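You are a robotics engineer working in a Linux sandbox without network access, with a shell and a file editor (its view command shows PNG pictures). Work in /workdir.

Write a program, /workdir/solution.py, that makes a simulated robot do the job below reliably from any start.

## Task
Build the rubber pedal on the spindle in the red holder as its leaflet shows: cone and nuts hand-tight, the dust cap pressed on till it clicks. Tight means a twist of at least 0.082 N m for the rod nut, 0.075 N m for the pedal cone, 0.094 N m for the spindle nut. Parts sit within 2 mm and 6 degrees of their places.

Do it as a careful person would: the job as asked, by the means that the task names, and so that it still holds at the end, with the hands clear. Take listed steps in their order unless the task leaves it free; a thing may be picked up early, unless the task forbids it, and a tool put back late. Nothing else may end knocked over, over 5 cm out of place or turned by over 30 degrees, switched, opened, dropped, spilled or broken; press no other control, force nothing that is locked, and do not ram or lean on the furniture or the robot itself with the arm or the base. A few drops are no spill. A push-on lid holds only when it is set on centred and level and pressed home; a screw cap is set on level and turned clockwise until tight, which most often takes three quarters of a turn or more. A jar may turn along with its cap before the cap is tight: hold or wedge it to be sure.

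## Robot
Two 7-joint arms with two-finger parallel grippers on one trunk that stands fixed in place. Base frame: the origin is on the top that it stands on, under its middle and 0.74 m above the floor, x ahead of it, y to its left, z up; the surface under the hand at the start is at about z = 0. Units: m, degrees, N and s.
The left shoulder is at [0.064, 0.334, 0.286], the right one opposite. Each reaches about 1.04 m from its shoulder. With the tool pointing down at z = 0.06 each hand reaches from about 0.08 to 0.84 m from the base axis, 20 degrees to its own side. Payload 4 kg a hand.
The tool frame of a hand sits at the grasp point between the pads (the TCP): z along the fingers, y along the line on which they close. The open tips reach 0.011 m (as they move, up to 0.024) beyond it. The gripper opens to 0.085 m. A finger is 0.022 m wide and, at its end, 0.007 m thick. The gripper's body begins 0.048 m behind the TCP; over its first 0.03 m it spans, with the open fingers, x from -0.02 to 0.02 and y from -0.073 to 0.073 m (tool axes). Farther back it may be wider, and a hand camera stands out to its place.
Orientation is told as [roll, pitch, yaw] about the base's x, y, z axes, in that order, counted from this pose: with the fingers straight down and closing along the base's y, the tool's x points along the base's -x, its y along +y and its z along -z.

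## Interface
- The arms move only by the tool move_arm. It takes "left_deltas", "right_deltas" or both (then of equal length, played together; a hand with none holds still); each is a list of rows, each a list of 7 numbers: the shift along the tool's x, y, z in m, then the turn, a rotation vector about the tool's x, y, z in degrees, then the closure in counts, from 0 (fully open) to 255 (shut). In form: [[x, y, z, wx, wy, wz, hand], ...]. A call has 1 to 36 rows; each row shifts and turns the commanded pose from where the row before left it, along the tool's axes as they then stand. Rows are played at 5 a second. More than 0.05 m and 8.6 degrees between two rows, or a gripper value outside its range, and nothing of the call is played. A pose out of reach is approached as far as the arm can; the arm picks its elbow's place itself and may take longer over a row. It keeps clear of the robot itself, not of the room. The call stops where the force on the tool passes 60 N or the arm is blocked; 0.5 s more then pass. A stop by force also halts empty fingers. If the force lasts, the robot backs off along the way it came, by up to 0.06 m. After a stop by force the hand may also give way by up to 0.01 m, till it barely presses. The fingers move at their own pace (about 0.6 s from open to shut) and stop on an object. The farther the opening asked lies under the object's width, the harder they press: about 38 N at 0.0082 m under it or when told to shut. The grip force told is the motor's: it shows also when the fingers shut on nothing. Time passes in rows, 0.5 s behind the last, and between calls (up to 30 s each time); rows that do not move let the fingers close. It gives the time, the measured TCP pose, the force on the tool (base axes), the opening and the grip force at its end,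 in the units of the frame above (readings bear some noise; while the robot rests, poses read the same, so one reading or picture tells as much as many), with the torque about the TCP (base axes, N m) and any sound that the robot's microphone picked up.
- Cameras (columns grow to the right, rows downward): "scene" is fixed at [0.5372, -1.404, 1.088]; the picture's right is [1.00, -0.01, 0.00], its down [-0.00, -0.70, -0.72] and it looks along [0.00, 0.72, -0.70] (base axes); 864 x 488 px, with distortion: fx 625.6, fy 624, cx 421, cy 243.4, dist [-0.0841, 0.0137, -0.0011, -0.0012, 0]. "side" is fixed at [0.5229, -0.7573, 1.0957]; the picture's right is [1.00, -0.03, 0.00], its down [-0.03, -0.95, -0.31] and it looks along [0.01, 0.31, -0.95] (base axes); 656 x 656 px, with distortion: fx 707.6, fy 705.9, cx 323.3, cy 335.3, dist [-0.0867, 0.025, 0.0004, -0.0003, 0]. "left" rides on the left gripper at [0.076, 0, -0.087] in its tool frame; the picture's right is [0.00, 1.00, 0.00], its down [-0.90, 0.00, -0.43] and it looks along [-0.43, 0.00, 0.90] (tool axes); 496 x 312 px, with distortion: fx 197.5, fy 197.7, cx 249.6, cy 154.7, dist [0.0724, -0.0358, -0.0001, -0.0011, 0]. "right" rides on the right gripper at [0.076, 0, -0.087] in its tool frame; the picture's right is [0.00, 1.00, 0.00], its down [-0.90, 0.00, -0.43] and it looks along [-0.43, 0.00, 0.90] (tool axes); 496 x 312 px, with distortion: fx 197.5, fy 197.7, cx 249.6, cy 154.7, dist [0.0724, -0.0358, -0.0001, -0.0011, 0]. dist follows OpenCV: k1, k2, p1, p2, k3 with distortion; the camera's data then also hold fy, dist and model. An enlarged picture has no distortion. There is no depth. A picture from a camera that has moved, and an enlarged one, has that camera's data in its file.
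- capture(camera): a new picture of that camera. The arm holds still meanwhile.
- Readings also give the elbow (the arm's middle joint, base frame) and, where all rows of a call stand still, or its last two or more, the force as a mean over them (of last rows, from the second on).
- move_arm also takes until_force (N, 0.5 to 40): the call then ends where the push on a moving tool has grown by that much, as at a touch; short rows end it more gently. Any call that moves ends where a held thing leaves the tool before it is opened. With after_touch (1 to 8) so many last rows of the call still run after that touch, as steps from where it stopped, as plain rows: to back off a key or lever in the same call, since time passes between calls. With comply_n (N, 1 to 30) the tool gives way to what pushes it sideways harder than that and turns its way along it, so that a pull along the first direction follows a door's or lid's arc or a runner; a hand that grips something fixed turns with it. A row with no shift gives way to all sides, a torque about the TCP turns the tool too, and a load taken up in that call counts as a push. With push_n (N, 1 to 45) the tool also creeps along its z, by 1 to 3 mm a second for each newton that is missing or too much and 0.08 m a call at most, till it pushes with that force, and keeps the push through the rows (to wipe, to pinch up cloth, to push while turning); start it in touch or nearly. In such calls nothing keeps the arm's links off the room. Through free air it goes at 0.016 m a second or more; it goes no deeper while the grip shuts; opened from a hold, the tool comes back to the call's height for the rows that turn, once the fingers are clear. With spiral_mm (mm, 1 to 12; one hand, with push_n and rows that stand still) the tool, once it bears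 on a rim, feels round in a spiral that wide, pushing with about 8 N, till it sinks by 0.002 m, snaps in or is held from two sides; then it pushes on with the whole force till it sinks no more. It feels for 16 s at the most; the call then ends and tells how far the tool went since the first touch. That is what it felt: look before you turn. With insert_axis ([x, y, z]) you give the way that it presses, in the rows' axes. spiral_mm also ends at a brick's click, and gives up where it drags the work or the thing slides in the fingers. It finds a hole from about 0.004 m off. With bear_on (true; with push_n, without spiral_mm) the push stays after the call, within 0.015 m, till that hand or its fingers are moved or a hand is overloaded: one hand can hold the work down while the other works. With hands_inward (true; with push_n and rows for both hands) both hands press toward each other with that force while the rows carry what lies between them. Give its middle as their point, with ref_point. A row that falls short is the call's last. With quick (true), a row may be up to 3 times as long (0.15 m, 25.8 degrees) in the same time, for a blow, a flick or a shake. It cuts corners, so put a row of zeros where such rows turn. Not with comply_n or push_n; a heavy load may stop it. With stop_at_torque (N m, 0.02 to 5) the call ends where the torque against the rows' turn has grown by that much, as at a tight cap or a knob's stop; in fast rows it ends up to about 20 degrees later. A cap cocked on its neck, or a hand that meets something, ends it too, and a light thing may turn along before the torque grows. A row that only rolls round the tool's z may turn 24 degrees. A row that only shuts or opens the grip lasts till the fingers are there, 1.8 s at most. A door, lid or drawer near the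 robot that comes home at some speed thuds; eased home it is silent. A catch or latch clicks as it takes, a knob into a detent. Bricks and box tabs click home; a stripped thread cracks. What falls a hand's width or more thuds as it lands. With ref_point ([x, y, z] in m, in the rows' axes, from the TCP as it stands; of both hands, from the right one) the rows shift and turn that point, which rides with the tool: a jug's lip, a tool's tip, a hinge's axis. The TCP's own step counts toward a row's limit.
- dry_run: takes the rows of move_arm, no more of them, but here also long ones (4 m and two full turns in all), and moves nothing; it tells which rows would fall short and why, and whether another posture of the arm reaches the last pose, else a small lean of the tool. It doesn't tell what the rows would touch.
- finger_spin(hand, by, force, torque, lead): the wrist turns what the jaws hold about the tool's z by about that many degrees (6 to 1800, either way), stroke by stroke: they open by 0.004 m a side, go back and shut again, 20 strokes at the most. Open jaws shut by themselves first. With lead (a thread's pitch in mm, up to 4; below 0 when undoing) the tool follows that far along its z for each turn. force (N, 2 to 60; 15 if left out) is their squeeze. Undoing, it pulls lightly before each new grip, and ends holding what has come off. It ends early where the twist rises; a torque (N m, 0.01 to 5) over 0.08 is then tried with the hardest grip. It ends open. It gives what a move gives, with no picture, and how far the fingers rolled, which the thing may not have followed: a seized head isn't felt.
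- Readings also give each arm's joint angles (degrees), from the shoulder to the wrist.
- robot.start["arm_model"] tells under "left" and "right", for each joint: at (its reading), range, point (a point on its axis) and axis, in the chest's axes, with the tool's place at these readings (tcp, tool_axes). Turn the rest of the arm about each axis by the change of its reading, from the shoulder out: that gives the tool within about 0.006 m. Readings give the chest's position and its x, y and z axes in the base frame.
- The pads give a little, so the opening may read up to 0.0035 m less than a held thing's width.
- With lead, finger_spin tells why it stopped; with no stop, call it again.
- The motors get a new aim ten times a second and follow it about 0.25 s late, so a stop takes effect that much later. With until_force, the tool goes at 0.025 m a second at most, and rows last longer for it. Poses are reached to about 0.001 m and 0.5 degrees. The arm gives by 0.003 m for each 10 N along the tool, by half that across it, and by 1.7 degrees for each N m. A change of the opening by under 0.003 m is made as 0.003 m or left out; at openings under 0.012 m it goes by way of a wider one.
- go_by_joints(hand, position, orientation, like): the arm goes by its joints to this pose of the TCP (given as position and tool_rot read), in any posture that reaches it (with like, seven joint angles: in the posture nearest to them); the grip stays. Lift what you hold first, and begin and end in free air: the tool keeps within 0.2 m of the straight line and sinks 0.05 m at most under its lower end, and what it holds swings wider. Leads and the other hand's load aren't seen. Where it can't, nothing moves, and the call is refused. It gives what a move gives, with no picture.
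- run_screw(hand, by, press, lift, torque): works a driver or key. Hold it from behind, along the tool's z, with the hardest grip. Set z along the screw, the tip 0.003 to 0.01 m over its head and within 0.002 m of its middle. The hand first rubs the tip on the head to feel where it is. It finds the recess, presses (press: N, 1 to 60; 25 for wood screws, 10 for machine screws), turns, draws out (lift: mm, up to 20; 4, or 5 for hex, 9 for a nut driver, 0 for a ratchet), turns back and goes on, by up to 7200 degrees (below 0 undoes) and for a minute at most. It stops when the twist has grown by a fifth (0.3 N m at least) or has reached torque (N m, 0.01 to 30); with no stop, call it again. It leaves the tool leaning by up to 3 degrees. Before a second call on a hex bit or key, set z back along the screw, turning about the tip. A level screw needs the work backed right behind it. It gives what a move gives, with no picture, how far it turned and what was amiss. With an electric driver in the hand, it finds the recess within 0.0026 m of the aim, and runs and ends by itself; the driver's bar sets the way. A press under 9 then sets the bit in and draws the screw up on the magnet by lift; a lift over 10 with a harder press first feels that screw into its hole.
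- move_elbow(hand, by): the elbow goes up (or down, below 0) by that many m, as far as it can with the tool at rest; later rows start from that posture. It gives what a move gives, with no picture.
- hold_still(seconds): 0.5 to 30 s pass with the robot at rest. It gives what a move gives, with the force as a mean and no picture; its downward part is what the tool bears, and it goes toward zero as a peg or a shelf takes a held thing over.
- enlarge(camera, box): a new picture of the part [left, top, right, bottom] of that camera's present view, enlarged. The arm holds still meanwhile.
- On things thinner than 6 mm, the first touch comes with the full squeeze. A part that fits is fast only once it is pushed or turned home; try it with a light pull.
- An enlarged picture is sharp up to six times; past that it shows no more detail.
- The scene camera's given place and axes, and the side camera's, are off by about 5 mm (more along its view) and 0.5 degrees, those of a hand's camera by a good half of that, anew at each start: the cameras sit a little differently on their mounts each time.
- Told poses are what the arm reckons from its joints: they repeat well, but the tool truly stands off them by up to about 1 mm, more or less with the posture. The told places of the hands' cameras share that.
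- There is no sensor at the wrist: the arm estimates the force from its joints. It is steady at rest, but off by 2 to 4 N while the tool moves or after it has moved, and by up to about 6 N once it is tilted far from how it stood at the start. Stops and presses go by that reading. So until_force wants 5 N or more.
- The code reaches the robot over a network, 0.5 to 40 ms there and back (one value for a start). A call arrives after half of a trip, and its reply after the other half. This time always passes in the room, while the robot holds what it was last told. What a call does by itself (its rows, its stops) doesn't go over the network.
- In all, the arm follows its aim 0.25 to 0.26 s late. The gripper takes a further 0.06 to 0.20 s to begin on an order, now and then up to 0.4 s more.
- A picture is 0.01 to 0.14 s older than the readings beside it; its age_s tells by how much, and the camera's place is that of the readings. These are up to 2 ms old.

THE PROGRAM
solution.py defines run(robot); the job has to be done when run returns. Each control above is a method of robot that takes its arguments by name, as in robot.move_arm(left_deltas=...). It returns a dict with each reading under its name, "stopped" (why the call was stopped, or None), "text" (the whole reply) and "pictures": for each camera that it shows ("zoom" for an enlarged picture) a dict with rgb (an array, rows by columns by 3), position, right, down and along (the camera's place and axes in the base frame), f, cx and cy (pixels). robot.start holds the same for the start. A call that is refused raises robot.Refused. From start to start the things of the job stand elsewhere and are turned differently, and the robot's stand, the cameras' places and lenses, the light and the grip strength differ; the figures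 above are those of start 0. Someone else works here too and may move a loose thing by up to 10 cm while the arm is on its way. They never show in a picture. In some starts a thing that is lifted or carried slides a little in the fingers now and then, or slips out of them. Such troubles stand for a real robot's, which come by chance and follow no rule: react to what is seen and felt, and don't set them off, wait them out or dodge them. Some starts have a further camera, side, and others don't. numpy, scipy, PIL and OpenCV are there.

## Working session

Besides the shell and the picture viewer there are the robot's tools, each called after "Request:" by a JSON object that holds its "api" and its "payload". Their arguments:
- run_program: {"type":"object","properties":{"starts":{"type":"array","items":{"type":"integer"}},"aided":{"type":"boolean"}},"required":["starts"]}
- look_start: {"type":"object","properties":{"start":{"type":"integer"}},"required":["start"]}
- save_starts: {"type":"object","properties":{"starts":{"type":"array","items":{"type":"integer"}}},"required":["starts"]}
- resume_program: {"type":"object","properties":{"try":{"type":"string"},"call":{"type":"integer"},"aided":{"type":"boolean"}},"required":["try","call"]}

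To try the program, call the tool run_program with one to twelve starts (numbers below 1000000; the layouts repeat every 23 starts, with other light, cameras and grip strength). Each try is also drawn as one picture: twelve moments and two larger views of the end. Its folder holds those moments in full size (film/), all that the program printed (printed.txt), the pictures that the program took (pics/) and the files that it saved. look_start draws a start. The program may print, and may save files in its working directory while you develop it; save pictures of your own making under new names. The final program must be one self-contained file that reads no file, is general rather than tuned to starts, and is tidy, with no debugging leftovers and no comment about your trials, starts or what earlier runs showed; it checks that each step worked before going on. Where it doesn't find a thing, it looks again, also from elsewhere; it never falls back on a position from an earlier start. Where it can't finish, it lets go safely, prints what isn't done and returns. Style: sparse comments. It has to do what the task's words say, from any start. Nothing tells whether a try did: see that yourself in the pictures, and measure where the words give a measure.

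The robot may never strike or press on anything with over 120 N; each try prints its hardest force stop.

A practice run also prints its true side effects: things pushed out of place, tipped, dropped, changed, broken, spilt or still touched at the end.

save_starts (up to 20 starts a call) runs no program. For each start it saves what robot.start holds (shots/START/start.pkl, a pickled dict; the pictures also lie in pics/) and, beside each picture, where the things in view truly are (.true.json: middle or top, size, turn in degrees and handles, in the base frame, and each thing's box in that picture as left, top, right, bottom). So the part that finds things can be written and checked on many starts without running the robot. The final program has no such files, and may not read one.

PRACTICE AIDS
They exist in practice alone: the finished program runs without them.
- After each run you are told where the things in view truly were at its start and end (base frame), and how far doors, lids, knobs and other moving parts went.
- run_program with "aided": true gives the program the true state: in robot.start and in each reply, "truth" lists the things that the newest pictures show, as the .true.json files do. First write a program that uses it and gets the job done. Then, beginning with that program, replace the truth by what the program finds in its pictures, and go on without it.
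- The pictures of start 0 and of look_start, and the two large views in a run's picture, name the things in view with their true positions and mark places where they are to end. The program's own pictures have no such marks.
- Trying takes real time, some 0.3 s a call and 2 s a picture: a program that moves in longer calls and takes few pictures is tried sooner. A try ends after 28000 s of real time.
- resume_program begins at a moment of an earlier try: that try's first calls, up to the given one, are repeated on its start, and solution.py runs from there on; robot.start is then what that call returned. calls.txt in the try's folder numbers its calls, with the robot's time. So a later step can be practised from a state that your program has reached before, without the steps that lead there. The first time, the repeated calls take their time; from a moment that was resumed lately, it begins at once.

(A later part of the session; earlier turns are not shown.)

```bash
cd /workdir && sed -i 's/(12 if run\[-2:\] in(.36.,.33.) else 5)/(9 if run[-2:] in("36",) else 3)/' tmp/t66.py && time OMP_NUM_THREADS=1 timeout 570 ./py tmp/t66.py "034_start3*" | sed 's/ust cap/cap/g; s/ace cup/cup/g'
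```

```text
30#31 cap Fal 0.66 z15 l0 y-120 .20,.66,.13; 30#36 cap Kin 0.73 z20 l0 y1 .73,.27,.66; 30#39 cap Fal 0.61 z15 l0 y90 .20,.61,.15; 30#59 cap Kin 0.71 z15 l0 y0 .71,.25,.00; 30#78 ll race Kin 0.56 z1 l0 y-0  |t180 d1.7; 30#95 ll race Kin 0.32 z7 l32 y-1  |t147 d1.7; 31#31 cup Fal 0.73 z14 l0 y-120 .24,.73,.15 |t90 d1.0; 31#43 cup Kin 0.80 z7 l0 y-0 .80,.00,.00 |t0 d2.1; 31#60 cup Kin 0.76 z7 l10 y-1 .76,.00,.38 |t11 d1.6; 31#73 cup Inv 0.77 z4 l0 y2 .55,.00,.77 |t180 d2.4; 31#76 cup Fal 0.70 z13 l0 y120 .21,.70,.13 |t90 d1.8; 32#31 cap Fal 0.58 z14 l0 y120 .00,.58,.00; 32#36 cap Kin 0.69 z20 l0 y1 .69,.23,.62; 32#39 cap Fal 0.56 z14 l0 y-105 .17,.56,.13; 32#52 cap Kin 0.68 z20 l0 y-1 .68,.22,.63; 32#58 cap Fal 0.57 z15 l0 y105 .23,.57,.25; 32#61 cap Kin 0.58 z16 l0 y-0 .58,.21,.00; 32#71 cap Inv 0.55 z21 l0 y-1 .00,.00,.55; 32#89 cap Fal 0.61 z14 l0 y-75 .23,.61,.24; 32#92 cap Kin 0.71 z21 l0 y0 .71,.30,.62; 32#113 dle nut Kin 0.90 z3 l0 y5  |t0 d2.0; 32#123 dle nut Kin 0.78 z4 l0 y39  |t0 d1.3; 32#138 cup Kin 0.79 z5 l0 y0 .79,.00,.00 |t0 d1.3; 32#148 cup Kin 0.81 z6 l0 y-0 .81,.04,.00 |t0 d1.3; 32#171 d block Fal 0.79 z13 l0 y173  |t90 d1.5; 32#176 d block Fal 0.90 z13 l0 y76  |t90 d1.6; 32#192 cone Kin 0.79 z7 l0 y-0 .79,.22,.51 |t0 d1.7; 32#202 cone Inv 0.77 z7 l0 y-0 .00,.00,.77 |t180 d2.1; 32#205 cone Fal 0.66 z9 l0 y76 .27,.66,.30 |t90 d1.0; 32#217 cone Fal 0.65 z9 l0 y121 .29,.65,.27 |t90 d1.6; 32#220 cone Kin 0.79 z7 l0 y-0 .79,.27,.50 |t0 d2.0; 33#31 cap Fal 0.63 z14 l0 y-135 .21,.63,.00; 33#39 cap Kin 0.66 z19 l0 y-0 .66,.26,.62; 33#55 cap Kin 0.71 z20 l0 y2 .71,.22,.70; 33#71 cap Kin 0.69 z20 l0 y-0 .69,.24,.64; 33#107 barrel Fal 0.69 z13 l10 y50  |t80 d1.2; 33#118 barrel Fal 0.69 z14 l11 y46  |t102 d1.4; 33#121 barrel Fal 0.32 z17 l7 y28  |t101 d19.4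; 33#130 barrel none; 33#148 barrel Fal 0.16 z17 l17 y29  |t100 d24.7; 33#154 barrel Fal 0.63 z13 l11 y47  |t100 d0.9; 33#157 barrel Fal 0.11 z18 l14 y30  |t100 d27.2; 33#166 barrel Fal 0.15 z8 l0 y37  |t100 d23.5; 33#181 barrel Fal 0.67 z13 l10 y47  |t99 d1.6; 33#184 barrel Fal 0.06 z12 l8 y43  |t90 d23.0; 33#190 barrel Fal 0.66 z7 l0 y49  |t90 d1.9; 33#199 barrel Fal 0.20 z32 l16 y28  |t90 d34.1; 33#232 barrel Fal 0.66 z7 l0 y49  |t90 d1.2; 33#235 barrel Fal 0.07 z15 l0 y45  |t90 d25.1; 33#259 barrel Fal 0.42 z11 l10 y51  |t90 d2.8; 33#262 barrel Fal 0.03 z5 l0 y37  |t90 d40.4; 33#268 barrel Fal 0.63 z7 l0 y49  |t90 d1.6; 33#271 barrel Fal 0.68 z7 l0 y60  |t90 d2.0; 35#31 cap Fal 0.56 z15 l0 y-150 .20,.56,.00; 35#39 cap Kin 0.70 z20 l0 y0 .70,.25,.63; 35#55 cap Fal 0.67 z14 l0 y85 .31,.67,.18; 35#73 cap Fal 0.52 z14 l0 y102 .21,.52,.19; 35#87 cap Kin 0.66 z20 l0 y-1 .66,.23,.59; 35#123  washer Kin 0.74 z16 l38 y-3  |t143 d1.7; 35#129  washer Kin 0.88 z11 l0 y0  |t180 d1.1; 35#150  washer Kin 0.87 z10 l0 y0  |t180 d1.9; 36#31 cup Fal 0.68 z14 l0 y-105 .21,.68,.16 |t90 d1.2; 36#43 cup Kin 0.79 z7 l0 y0 .79,.00,.39 |t0 d1.5; 36#53 cup Inv 0.74 z5 l0 y0 .53,.00,.74 |t180 d0.9; 36#56 cup Inv 0.00 z5 l0 y0 .00,0.00,.00 |t180 d51.0; 36#86 cup Fal 0.00 z24 l0 y52 .00,.00,.00 |t180 d66.3; 36#175 cone Fal 0.00 z11 l0 y-87 .00,.00,.00 |t0 d74.0; 36#181 cone Kin 0.76 z7 l0 y0 .76,.19,.49 |t0 d1.3; 36#191 cone none; 36#204 cone Inv 0.70 z7 l0 y-0 .65,.11,.70 |t180 d1.0
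real	2m11.911s
user	4m14.729s
sys	0m0.589s
```

```bash
cd /workdir && wc -l src/*.py exp/*.py && cat src/f_finding.py
```

```text
   224 src/a_motion.py
   237 src/b_vision.py
   118 src/c_space.py
   256 src/d_parts.py
   163 src/e_bench.py
   226 src/f_finding.py
   420 src/g_handling.py
   265 src/h_building.py
    12 src/i_run.py
    86 exp/base.py
    99 exp/dev.py
    29 exp/drop.py
    17 exp/e1.py
    35 exp/e10.py
    45 exp/e11.py
    16 exp/e12.py
    17 exp/e13.py
    12 exp/e14.py
    17 exp/e15.py
    46 exp/e16.py
    24 exp/e2.py
    31 exp/e3.py
    37 exp/e4.py
    20 exp/e5.py
    37 exp/e6.py
    18 exp/e7.py
    29 exp/e8.py
    64 exp/e9.py
    63 exp/fit.py
    13 exp/full.py
    86 exp/juggle.py
    20 exp/off.py
    34 exp/rdrop.py
  2816 total


# The leaflet is an A3 board that leans back by 30 degrees; its frame is in the middle of its lower edge.

SLOPE = Pose([0, 0, 3], turn([-30, 0, 0]))


def leaflet_rim(margin):
    x, z = 210 + margin, -margin
    return SLOPE(np.vstack([line((-x, 0, z), (x, 0, z), 30, 0.02), *(line((s * x, 0, 0), (s * x, 0, 150), 10, 0.05) for s in (-1, 1))])[:, :3])


def leaflet_solids(pose):
    back = [(0, 150 - y, 211, y, 0, 0, 258 - 3.46 * y) for y in (15, 30, 45, 60, 72)]
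    return solids(pose @ SLOPE, (0, 2, 211, 4, 0, -2, 298)) + solids(pose, *back)


STATIONS = [(200, -40, 15, 20), (40, -80, 15, 10), (80, -160, 90, 10), (80, 0, 90, 20), (-280, -120, 60, 10),
            (-320, 70, 45, 20), (-340, 30, 0, 10)]
SHIFTS = ((0, 0, 0), (-50, -40, -50), (40, -30, -30))
LOW = 35


def looks(kind):
    """All the ways in which a part of that name may look."""
    return [kind.upright, *(other for other in UPSET if other.upright is kind.upright)]


class Finder(Bench):
    """Finds the leaflet and the loose parts."""

    def __init__(self, robot):
        super().__init__(robot)
        self.green, self.first_views, self.failures = None, [], []

    def greenness(self, view, points):
        return np.exp(-0.5 * (((view.tones(points) - self.green)[..., 1:] / 0.09) ** 2).sum(-1))

    def likeness(self, view, kind, pose):
        off = np.maximum(np.median(view.tones(pose(kind.face)), 0) - self.green, [-9, -9, -0.7]) - kind.tone
        return np.exp(-0.5 * ((off / [0.5, 0.13, 0.2]) ** 2).sum())

    def find_leaflet(self, views):
        ring = self.holder(np.vstack([circle(radius, 0)[:, :3] for radius in (80, 100, 120)]))
        self.green = np.median(np.vstack([view.tones(ring)[view.inside(view.project(ring))] for view in views]), 0)
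        best = vec(0, 180, 0)
        for half, step in (((150, 100, 30), (15, 10, 3)), ((16, 12, 4), (2, 2, 1))):
            options = best + lattice(*map(steps, half, step))
            poses = [self.holder @ Pose([u, v, 0], about_z(yaw)) for u, v, yaw in options]
            inner, outer = (np.array([pose(rim) for pose in poses]) for rim in (leaflet_rim(-step[1]), leaflet_rim(step[1])))
            scores = sum(((self.greenness(view, outer) - self.greenness(view, inner))
                          * view.inside(view.project(inner)) * view.inside(view.project(outer))).mean(1) for view in views)
            best = options[scores.argmax()]
        log('leaflet', best, scores.max())
        if scores.max() < 0.5:
            raise Trouble('the leaflet was not found')
        leaflet = poses[scores.argmax()]
        self.scenery['leaflet'] = leaflet_solids(leaflet) + solids(leaflet, (0, 400, 900, 200, 0, 0, 1200))

    def merit(self, views, kind, pose):
        """Refines the pose in each view that shows it; returns the best, and how sure the best two are of the part."""
        found = []
        for view in views:
            if view.inside(view.project(pose(kind.face)), 8).all() and not self.hidden(pose(kind.face[:1]), view.camera.p, self.parts).any():
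                seen, share = fit_pose([view], kind.outline, pose, [1, 1, 0.1, 0, 0, 3 * bool(kind.period)], reaches=(3, 2))
                model = placed(kind.outline(seen.inverse()(view.camera.p)), seen)
                found.append((seen, view.agreement(model, 0.5) * self.likeness(view, kind, seen)))
        found = sorted(found, key=lambda f: -f[1])[:2] or [(pose, 0.)]
        return found[0][0], 0.7 * found[0][1] + 0.3 * found[-1][1] * (0.8 if len(found) == 1 else 1)

    def candidates(self, views, kind, rest):
        """The places in the panoramas that look like the part, the likeliest first."""
        found = []
        for view in views:
            near, far = view.on_level(view.size * [[0.5, 1], [0.5, 0]], kind.plan[0, 2])
            frame = Pose((near + far) / 2 * [1, 1, 0] + (self.holder.p[2] + rest) * UP, about_z(bearing(far - near)))
            peaks = kind.matches(view, frame, (np.linalg.norm(far - near) / 2, 380), 0.6, 60)
            peaks = [(pose, score * self.likeness(view, kind, pose)) for pose, score in peaks]
            peaks = [peak for peak in peaks if peak[1] > 0.1 and not self.hidden(peak[0](kind.face[:1]), view.camera.p, self.parts).any()]
            found += [self.merit(views, kind, pose) for pose, _ in sorted(peaks, key=lambda peak: -peak[1])[:5]]
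        return sorted(found, key=lambda f: -f[1])

    def survey(self, shift=(0, 0, 0)):
        """Panoramas of the whole bench, from stations in the holder's frame: x, y, heading and tilt."""
        views = []
        self.set_gap(85)
        for x, y, heading, tilt in STATIONS:
            tool = self.camera.tool_for(self.holder(vec(x, y, 420) + shift), [self.holder.yaw + heading, tilt, 0])
            if self.hand.reaches(tool, 12 * any(shift)) and self.space().clearance(tool) > 20:
                self.travel(tool)
                views.append(self.camera.panorama())
        return views

    def missing(self):
        return [part for part in self.parts if part.lost]

    def gather(self, views, least):
        """Lays the lost parts where the views show them, the surest first. A stray one may have fallen over."""
        wanted = {(part.kind.upright, part.kind.upright.rest) for part in self.missing()}
        wanted |= {(kind, 0) for part in self.missing() if part.stray for kind in looks(part.kind)}
        found = [(kind, pose, merit - self.doubt(pose)) for kind, rest in wanted for pose, merit in self.candidates(views, kind, rest)]
        for kind, pose, merit in sorted(found, key=lambda f: -f[2]):
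            parts = [part for part in self.missing() if part.kind.upright is kind.upright]
            if parts and merit > least and self.vacant(kind, pose, self.parts, self.scenery['holder']):
                log('found', kind.name, type(kind).__name__, kind.height, pose.p, pose.yaw, merit)
                parts[0].lay(kind, pose)

    def doubt(self, pose):
        failures = sum(np.linalg.norm((pose.p - place)[:2]) < 7 for place in self.failures)
        return 0.2 * failures + max(0, np.linalg.norm(pose.p - self.holder.p) - 330) / 1000

    def vacant(self, kind, pose, parts, scenery=()):
        footprints = np.array([*scenery, *(row for part in parts for row in part.solids())])
        footprints[:, 14] = 200
        return distances(pose(kind.face), footprints).min() > 0

    def give_up_on(self, part):
        """The part is not where, or not how, it seemed to lie."""
        self.failures.append(part.pose.p)
        part.lose()

    def take_stock(self):
        for shift in SHIFTS:
            views = self.survey(shift)
            if not self.first_views:
                self.first_views = views
                self.find_leaflet(views)
            self.gather(views, 0.3)
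            if not self.missing():
                break
        else:
            raise Trouble('not found: ' + ', '.join(part.kind.name for part in self.missing()))
        rings = [part for part in self.parts if SUPPORTS.get(part.kind) is PEG]
        board = max((a.pose.p - b.pose.p for a in rings for b in rings), key=np.linalg.norm)
        for part in rings:
            part.lay(part.kind, Pose(part.pose.p, about_z(bearing(board))))

    def changes(self, before, now):
        """Where a panorama shows something that the one before did not, and where no known part accounts for that."""
        places = now.on_level(np.dstack(np.meshgrid(*map(np.arange, now.size))), self.holder.p[2])
        old, new, near = before.tones(places), tone(now.image), np.ones((5, 5))
        off = np.maximum(np.maximum(cv2.erode(old, near) - new, new - cv2.dilate(old, near)), 0)
        changed = np.minimum(((off / [0.6, 0.1, 0.1]) ** 2).sum(2), 1) * (1 - self.greenness(now, places))
        known = np.zeros(changed.shape, np.uint8)
        for part in self.parts:
            for kind, pose in ((part.kind, part.pose), (part.kind.upright, part.home)):
                if pose and not part.lost and now.inside(now.project(pose(kind.hull))).any():
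                    cv2.fillConvexPoly(known, cv2.convexHull(np.int32(now.project(pose(kind.hull)))), 1)
        free = np.float32(1 - cv2.dilate(known, np.ones((7, 7))))
        return np.float32(changed * free), free

    def arrivals(self, views, radius):
        """The places to which something of that size has come since the first survey, the plainest first."""
        z, x, y = np.meshgrid((3, 11, 19), steps(480, 3), np.arange(-330, 200, 3), indexing='ij')
        grid = self.holder(np.stack([x, y, z], -1))
        votes, voters = np.zeros((2, *grid.shape[:3]))
        for before, now in itertools.product(self.first_views, views):
            if np.linalg.norm(before.camera.p - now.camera.p) < 10:
                uv = now.project(grid)
                changed, free = (sample(cv2.GaussianBlur(mask, (0, 0), max(5, radius / 2)), uv) for mask in self.changes(before, now))
                votes, voters = votes + changed * now.inside(uv, 8), voters + free * now.inside(uv, 8)
        scores = votes / (voters + 0.7)
        log('arrivals', [(round(scores[:, i, j].max(), 2), self.holder.inverse()(grid[scores[:, i, j].argmax(), i, j]).round()) for i, j in summits(scores.max(0), 11, 0.1)[:8]])
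        return [grid[scores[:, i, j].argmax(), i, j] for i, j in summits(scores.max(0), 11, 0.15)[:6]]

    def leaning_poses(self, views, kind, point, others):
        """The poses, level or leaning, in which the views show a part with its top near the point. Each with its merit."""
        outline, top, half, starts = TURNED.get(kind, kind.outline), kind.plan[0, 2] * UP, 8 + kind.radius / 2, []
        for lean, side in [(0, 0), *itertools.product(range(14, 75 if kind.radius < 15 else 45, 14), range(0, 360, 30))]:
            R = turn(lean * toward(side))
            match, _ = kind.matches(views[0], Pose(point - R @ top, R), (half, half), 0.4)[0]
            for end in range(0, kind.period or 1, 180):
                pose = kind.unrolled(match @ Pose([0, 0, 0], about_z(end)))
                ray = views[0].camera.p - pose(top)
                shifts = steps(16, 0.8)[:, None] * np.r_[ray / np.linalg.norm(ray), 0, 0, 0]
                scores = sum(view.agreement(posed(outline, pose)(view.camera.p) + shifts[:, None], 3.) for view in views)
                starts.append((scores.max(), pose.moved(shifts[scores.argmax(), :3]), lean))
        best = sorted(starts, key=lambda start: -start[0])[:7]
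        for give, pose in [(0, pose) for _, pose, lean in starts if not lean] + [(6, pose) for _, pose, _ in best]:
            shown = self.visible(outline, pose, others)
            for reaches in ((12, 9, 6), (6, 4, 2.5, 2)):
                pose = kind.unrolled(fit_pose(views, shown, pose, [1, 1, 2, give, give, 4], top, reaches)[0])
            fit = np.mean([view.agreement(posed(shown, pose)(view.camera.p)) for view in views])
            if pose(kind.hull)[:, 2].min() > self.holder.p[2] - 3.5 and (pose.lean > 5 or not give):
                if self.vacant(kind, pose, [p for p in self.parts if p not in others], [self.scenery['holder'][1]]):
                    yield (fit - give / 150) * max(self.likeness(view, kind, pose) for view in views) ** 0.3, kind, pose

    def examine(self, part, point):
        """Looks from three sides for a stray part at the point, where it may lean or lie on something.

        Returns the view from above if it is there.
        """
        kinds = [kind for kind in looks(part.kind) if kind.plan[0, 2] < LOW]
        views = []
        for aside in ((0, 0, 0), (-70, -60, -20), (70, -60, -20)):
            if self.overlook(point, 185, aside=self.holder.R @ aside, without=[part]):
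                views.append(self.camera.look(point, 1.4 * max(kind.radius for kind in kinds) + 12))
        found = [f for kind in kinds for f in self.leaning_poses(views, kind, point, [part])] if len(views) > 1 else []
        merit, kind, pose = max(found, key=lambda f: f[0], default=(0, None, None))
        if kind: log('examine', kind.name, type(kind).__name__, self.holder.inverse()(pose.p), pose.lean, merit, {type(k).__name__: round(max([f[0] for f in found if f[1] is k], default=0), 2) for k in kinds}, len(views), show=(views[0], kind.outline, pose))
        if merit < 0.4:
            return None
        same = kind is part.kind and not part.lost
        if same and kind.period == 180 and pose.R[:, 0] @ part.pose.R[:, 0] < 0:
            pose = pose @ Pose([0, 0, 0], about_z(180))
        part.lay(kind, pose, part.way if same else None)
        return views[0]

    def find_again(self, part):
        """Looks for a part that is not where it was: first round that place, then all over the bench."""
        place, near = part.pose.p * [1, 1, 0], []
        out = toward(bearing(place - self.hand.shoulder))
        self.set_gap(85)
        for ahead in (-60, 0, 60):
            if self.overlook(place + ahead * out + 70 * UP, 300, aside=-70 * out, without=self.parts):
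                near.append(self.camera.panorama())
        self.gather(near, 0.5)
        for shift in SHIFTS:
            if not part.lost:
                return
            views = self.survey(shift)
            self.gather(near + views, 0.5)
            if part.lost and not any(self.examine(part, point) for point in self.arrivals(views, part.kind.upright.radius)):
                self.gather(near + views, 0.3)
        if part.lost:
            raise Trouble(f'the {part.kind.name} was not found again')
```

```bash
cd /workdir && cat src/d_parts.py
```

```text
# The parts. Each has its origin in the middle of its underside.

UPRIGHT = Pose([0, 0, 0])
ROD, SPINDLE_TOP, ROD_TOP = 29., 139.5, 83.
BOLTS = np.array([(x, y, 11.3) for x in (-49., 49.) for y in (-27., 27.)])
BOLT_HEADS = np.vstack([hexagon(9.85, bolt[2], bolt[:2]) for bolt in BOLTS])
HOLDER_SHAPES = [(0, 0, 57, 35, 0, 0, 8), (0, 0, 13, 13, 0, 0, 30), (0, 0, 0, 0, 4, 0, SPINDLE_TOP),
                 *((x, y, 0, 0, 5.7, 0, z) for x, y, z in BOLTS),
                 *((x, 0, 6, 19, 0, 0, 37) for x in (-ROD, ROD)),
                 *((x, y, 6, 2.5, 0, 0, 47) for x in (-ROD, ROD) for y in (-16.5, 16.5))]
PLATE = polygon([side * (vec(ROD, 0) + 13.2 * toward(a)[:2]) for side in (1, -1) for a in range(-90, 91, 30)], 3, 2.)


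def foot(top, eye):
    """The lower edge of the sides under an anticlockwise top edge, where they face the eye."""
    sight = eye - top[:, :3]
    facing = sight[:, 0] * top[:, 4] - sight[:, 1] * top[:, 3] > 0.2 * np.abs(sight[:, 2])
    return top[facing] * [1, 1, 0, 1, 1, 1]


def uprights(corners, height, eye, n=12):
    """The upright edges of a box that the eye sees."""
    corners = np.array(corners, float)
    along, sight = np.roll(corners, -1, 0) - corners, eye - np.c_[corners, np.full(len(corners), height)]
    along /= np.linalg.norm(along, axis=1, keepdims=True)
    facing = sight[:, 0] * along[:, 1] - sight[:, 1] * along[:, 0] > 0.1 * np.abs(sight[:, 2])
    seen = corners[facing | np.roll(facing, 1)]
    return np.vstack([np.zeros((0, 6))] + [line([*c, 0], [*c, height], n, 0.05) for c in seen])


def round_outline(height, radius, *inner):
    def outline(eye):
        top = circle(radius, height, n=48)
        steep = np.linalg.norm(eye[:2]) < 0.15 * (eye[2] - height) + radius
        sides = [] if steep or height < 5 else [flanks(eye, radius, 0, height, n=int(height / 2.5))]
        return np.vstack([top, *(circle(r, height, n=28) for r in inner), foot(top, eye), *sides])
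    return outline


def lathe(*profile):
    """The outline, from any side, of a turned part. Its section has these corners (radius, height), first up its outside."""
    section = cv2.fillPoly(np.zeros((700, 180), np.uint8), [np.int32(10 * np.array(profile) + 5.5)], 1)
    section = cv2.erode(section, np.ones((3, 3)))
    rims = np.vstack([circle(r, z, n=int(16 + 3 * r)) for r, z in profile if r > 0])
    walls = [(r, low, high) for (r, low), (above, high) in zip(profile, profile[1:]) if r == above and high > low + 2]

    def outline(eye):
        model = np.vstack([rims, *(flanks(eye, r, low, high, n=int(min(high - low, 20))) for r, low, high in walls)])
        sight = eye - model[:, :3]
        rays = model[:, None, :3] + (sight / np.linalg.norm(sight, axis=1, keepdims=True))[:, None] * np.arange(0.5, 45, 0.6)[:, None]
        return model[~sample(section, 10 * np.dstack([np.hypot(rays[..., 0], rays[..., 1]), rays[..., 2]]) + 5).any(1)]
    return outline


def posed(outline, pose):
    return lambda eye: placed(outline(pose.inverse()(eye)), pose)


def nut_outline(flats, hole, height):
    return lambda eye: np.vstack([hexagon(flats, height), circle(hole, height, n=20), foot(hexagon(flats, height), eye)])


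def tip_outline(radius, flat, height, centre=(0, 0)):
    """The chamfered end of the spindle or of a rod."""
    def outline(eye):
        rim = circle(radius, height - radius + flat, centre, 32)
        far = (rim[:, :2] - centre) @ (eye[:2] - centre) < 0.2 * radius * (eye[2] - height)
        return np.vstack([circle(flat, height, centre, 24), rim[far]])
    return outline


def cap_outline(eye):
    shoulder = circle(14.7, 27.3, n=48)
    return np.vstack([circle(13.6, 29.85, n=64), shoulder[shoulder[:, :2] @ eye[:2] > 5 * eye[2]]])


def inner_plate_outline(eye):
    return np.vstack([PLATE, circle(4.65, 3, n=24)])


def outer_plate_outline(eye):
    return np.vstack([PLATE, circle(9.15, 3, n=32), circle(3.3, 3, (-ROD, 0), 16), circle(3.3, 3, (ROD, 0), 16)])


def block_top_outline(eye):
    return mirrored([(-12, -12.3), (13, -12.3), (13, -8), (6, -8)], 66, 1.2)


def block_outline(eye):
    corners = [(-12, -12.3), (13, -12.3), (13, 12.3), (-12, 12.3)]
    return np.vstack([block_top_outline(eye), circle(3.35, 66, n=24), uprights(corners, 66, eye),
                      foot(polygon(corners, 66, 2.), eye)])


def reflector_outline(eye):
    corners = [(-1.65, -7.25), (1.65, -7.25), (1.65, 7.25), (-1.65, 7.25)]
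    top = polygon(corners, 50.3, 0.9)
    return np.vstack([top, uprights(corners, 50.3, eye), foot(top, eye)])


def rods_outline(eye):
    return np.vstack([ROD_END(eye - [x, 0, 0]) + [x, 0, 0, 0, 0, 0] for x in (-ROD, ROD)])


SPINDLE, ROD_END = tip_outline(4, 2.6, SPINDLE_TOP), tip_outline(3, 1.7, ROD_TOP)


class Kind:
    """What the parts of one name have in common.

    face: points on its top, and tone: their tone less the bench's. rest: the height of the underside as the part is
    laid out. period: the turn after which it looks the same, 0 if round. holds: each a heading in its frame, the width
    across it there, and how awkward that is. pinch: the height where the pads bear. depth: how far they reach below that.
    plan: the flat outline by which it is sought from above.
    """
    tilts, ways = range(0, 70, 5), [UPRIGHT]

    def __init__(self, name, outline, shapes, face, tone, rest, period, holds, pinch, depth, plan=None):
        self.name, self.outline, self.shapes, self.face, self.tone = name, outline, shapes, face[:, :3], tone
        self.rest, self.period, self.holds, self.pinch, self.depth = rest, period, holds, pinch, depth
        self.turns = steps(30 if period == 60 else 6 * bool(period), 6)
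        self.height, self.upright = max(shape[6] for shape in shapes), self
        self.plan = outline(400 * UP) if plan is None else plan
        self.radius = np.linalg.norm(self.plan[:, :2], axis=1).max()
        self.hull = np.vstack([circle(r + 1e-3, z, (x + i * a, y + j * b), 8 if r else 1)[:, :3]
                               for x, y, a, b, r, low, high in shapes for z in np.linspace(low, high, 2 + int((high - low) / 12))
                               for i in np.linspace(-1, 1, 1 + int(np.ceil(a / 5))) for j in np.linspace(-1, 1, 1 + int(np.ceil(b / 5)))])

    def pinches(self, way):
        """Each hold with the point where the pads bear, for the part turned that way."""
        return [(self.pinch * UP, *hold) for hold in self.holds]

    def unrolled(self, pose):
        return pose

    def matches(self, view, frame, half, finest, count=1):
        pixel = np.clip(self.radius / 20, finest, 1.5)
        yaws = np.arange(0, self.period or 1, min(12, 130 * pixel / self.radius))
        return view.matches(self.plan, frame, half, pixel, yaws, count)


def round_kind(name, radius, height, inner, tone, rest, pinch, depth, outline=None):
    return Kind(name, outline or round_outline(height, radius, *inner), [(0, 0, 0, 0, radius, 0, height)],
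                circle((radius + inner[-1]) / 2, height), tone, rest, 0, [(a, 2 * radius, 0) for a in range(0, 360, 5)], pinch, depth)


def nut_kind(name, flats, hole, height, tone):
    holds = [(a, flats, 0) if a % 60 == 30 else (a, 1.13 * flats, 30) for a in range(0, 360, 5)]
    return Kind(name, nut_outline(flats, hole, height), [(0, 0, 0, 0, flats / 3 ** 0.5, 0, height)],
                circle((flats / 2 + hole) / 2 + 0.2, height), tone, 0, 60, holds, height / 2 + 1, height / 2 - 1)


class Fallen(Kind):
    """How a part looks on its side, with its middle over the origin and its axis along x.

    ways: the poses that the part itself may have in that frame, one for each end that may be its top.
    """
    tilts = range(-40, 60, 5)

    def __init__(self, upright, plan, width, thick, tone, period=180, down=0):
        x, y = upright.height / 2, width / 2
        ways = [Pose(thick / 2 * UP - x * toward(end), about_z(end) @ turn([0, 90, 0]) @ about_z(-down)) for end in range(0, 360, period)]
        outline = posed(TURNED[upright], ways[0]) if upright in TURNED else lambda eye: plan
        holds = [(0, width, 10), (180, width, 10), (90, 2 * x, 25), (270, 2 * x, 25)]
        super().__init__(upright.name, outline, [(0, 0, x, y, 0, 0, thick)], oblong(x / 2, y / 2, thick, 3), tone,
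                         0, period, holds, thick / 2, 8, plan)
        self.upright, self.ways = upright, ways

    def pinches(self, way):
        return [(way(self.upright.pinch * UP), heading, width, 0) for heading, width, _ in self.holds[:2]] + super().pinches(way)

    def unrolled(self, pose):
        """A turned part looks the same however it has rolled."""
        roll = bearing(pose.R[2, :0:-1]) * (self.upright in TURNED)
        return pose.turned(-roll * pose.R[:, 0], pose(self.pinch * UP))


class Inverted(Kind):
    """How a turned part looks that stands on its top."""
    tilts = (-40, 0, 15, 30, 50, 55, 60)

    def __init__(self, upright, rings, pinch):
        way, (outer, z), (inner, _) = Pose(upright.height * UP, FLIP), *rings
        super().__init__(upright.name, posed(TURNED[upright], way), upright.shapes, circle((outer + inner) / 2, z), upright.tone,
                         0, 0, upright.holds, pinch, 14, np.vstack([circle(*ring) for ring in rings]))
        self.upright, self.ways = upright, [way]


STEEL, BLACK = (0.35, 0.23, 0.12), (-0.55, 0.2, 0.16)
SEAL = round_kind('dust seal', 12, 4, [6.1, 7], (0.07, 0.85, -0.52), 19, 2, 4.5)
RACE = round_kind('ball race', 10.3, 3.2, [6.5], (0.18, 0.38, -0.19), 19, 2, 4.5)
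WASHER = round_kind('brass washer', 8.7, 2, [4.7], (0, 0.47, -0.7), 19, 1, 2.5)
BARREL = round_kind('barrel', 8.3, 66, [5.75], STEEL, 0, 56, 12)
CUP = round_kind('race cup', 12.6, 11, [11.6], (-0.27, 0.68, -0.34), 0, 8, 3.5)
CONE = round_kind('cone', 9.4, 13.5, [4.6], BLACK, 0, 9, 4)
CAP = round_kind('dust cap', 14.7, 32, [0], STEEL, 0, 21, 7, cap_outline)
ROD_NUT = nut_kind('rod nut', 11.7, 3.35, 8, STEEL)
SPINDLE_NUT = nut_kind('spindle nut', 13, 4.75, 6.9, BLACK)
INNER_PLATE = Kind('inner plate', inner_plate_outline,
                   [(0, 0, ROD, 0, 13.2, 0, 3), (-ROD, 0, 0, 0, 3, 0, ROD_TOP), (ROD, 0, 0, 0, 3, 0, ROD_TOP)],
                   oblong(20, 9, 3, 5), STEEL, 3.7, 180, [(90, 64, 0), (270, 64, 0)], 71, 12)
OUTER_PLATE = Kind('outer plate', outer_plate_outline, [(0, 0, ROD, 0, 13.2, 0, 3)],
                   oblong(20, 11, 3, 5), STEEL, 12, 180, [(0, 26.4, 0), (180, 26.4, 0)], 1.5, 4.5)
BLOCK = Kind('tread block', block_outline, [(0.5, 0, 12.5, 12, 0, 0, 66)],
             oblong(4.7, 9, 66, 3), BLACK, 0, 360, [(0, 24, 0), (180, 24, 0)], 56, 12)
REFLECTOR = Kind('reflector', reflector_outline, [(0, 0, 1.7, 7.3, 0, 0, 50.5)], oblong(0.5, 6, 50.3), (0.24, 0.63, -0.58),
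                 5, 180, [(0, 14.7, 0), (180, 14.7, 0), (90, 3.4, 40), (270, 3.4, 40)], 45, 7)
TURNED = {BARREL: lathe((8.3, 0), (8.3, 66), (5.75, 66), (5.75, 0)),
          CUP: lathe((8.6, 0), (8.6, 3.1), (12.7, 3.1), (12.7, 10.6), (11.7, 10.6), (11.7, 5.2), (4.5, 5.2), (4.8, 0)),
          CONE: lathe((5.8, 0), (5.8, 3.2), (9.4, 3.2), (9.4, 13.4), (4.6, 13.4), (4.6, 0)),
          CAP: lathe((14.8, 0), (14.8, 26.8), (13.5, 29.6), (0, 29.6), (0, 28), (12.5, 28), (13.3, 0))}
ORANGE = (0, 0.7, -0.68)
CONE_SIDE = mirrored([(-6.7, -5.8), (-3.5, -5.8), (-3.5, -9.4), (6.7, -9.4)], 9.4)
CUP_SIDE = mirrored([(-5.5, -8.6), (-2.4, -8.6), (-2.4, -12.7), (5.1, -12.7)], 12.7)
FALLEN = [Fallen(BARREL, oblong(33, 6.3, 15), 16.6, 16.6, STEEL), Fallen(CAP, oblong(15, 11.5, 26), 29.4, 29.4, STEEL, 360),
          Fallen(BLOCK, oblong(33, 12.25, 24.5), 24.5, 24.5, BLACK), Fallen(CONE, CONE_SIDE, 18.8, 18.8, BLACK, 360),
          Fallen(REFLECTOR, oblong(25.25, 7.3, 3.4), 14.7, 3.4, ORANGE),
          Fallen(REFLECTOR, oblong(25.25, 1.7, 14.6), 3.4, 14.6, ORANGE, down=90),
          Fallen(CUP, CUP_SIDE, 25.2, 25.2, CUP.tone, 360)]
UPSET = FALLEN + [Inverted(CONE, [(9.4, 10.3), (4.6, 10.3)], 8), Inverted(CUP, [(12.7, 7.9), (8.6, 7.9)], 6),
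                  Inverted(CAP, [(14.7, 32), (13.3, 32)], 18)]
KIT = {SEAL: 1, RACE: 2, INNER_PLATE: 1, BARREL: 1, BLOCK: 2, REFLECTOR: 2, OUTER_PLATE: 1, ROD_NUT: 2, CUP: 1, CONE: 1,
       WASHER: 1, SPINDLE_NUT: 1, CAP: 1}
PEG = [(0, 0, 21.5, 24, 0, -19, -9), (0, 0, 0, 0, 6.5, -9, -0.5), (0, 0, 0, 0, 4, -0.5, 5)]
SUPPORTS = {SEAL: PEG, RACE: PEG, WASHER: PEG, REFLECTOR: [(0, 0, 25, 18.5, 0, -5, 17)],
            OUTER_PLATE: [(x, 0, 4, 22, 0, -12, -0.5) for x in (-15.7, 15.7)]}


class Part:
    def __init__(self, kind):
        self.kind, self.pose, self.way, self.seat, self.home = kind, None, None, None, None
        self.lost, self.stray, self.fitted = True, False, False

    def lay(self, kind, pose, way=None):
        """Notes how the part lies loose. Its stand, if it is on one, stays there once the part is taken."""
        self.kind, self.pose, self.way, self.lost = kind, pose, way, False
        if self.on_stand() and not self.stray:
            self.home = pose

    def on_stand(self):
        return self.kind in SUPPORTS and abs(self.pose.p[2] - self.kind.rest) < 2.5 and self.pose.lean < 3

    def lose(self):
        self.lost, self.stray, self.fitted = True, True, False

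    @property
    def top(self):
        return self.pose([0, 0, self.kind.height])

    def support(self):
        return solids(self.home, *SUPPORTS[self.kind.upright]) if self.home else []

    def solids(self):
        return [] if self.lost else solids(self.pose, *self.kind.shapes)
```

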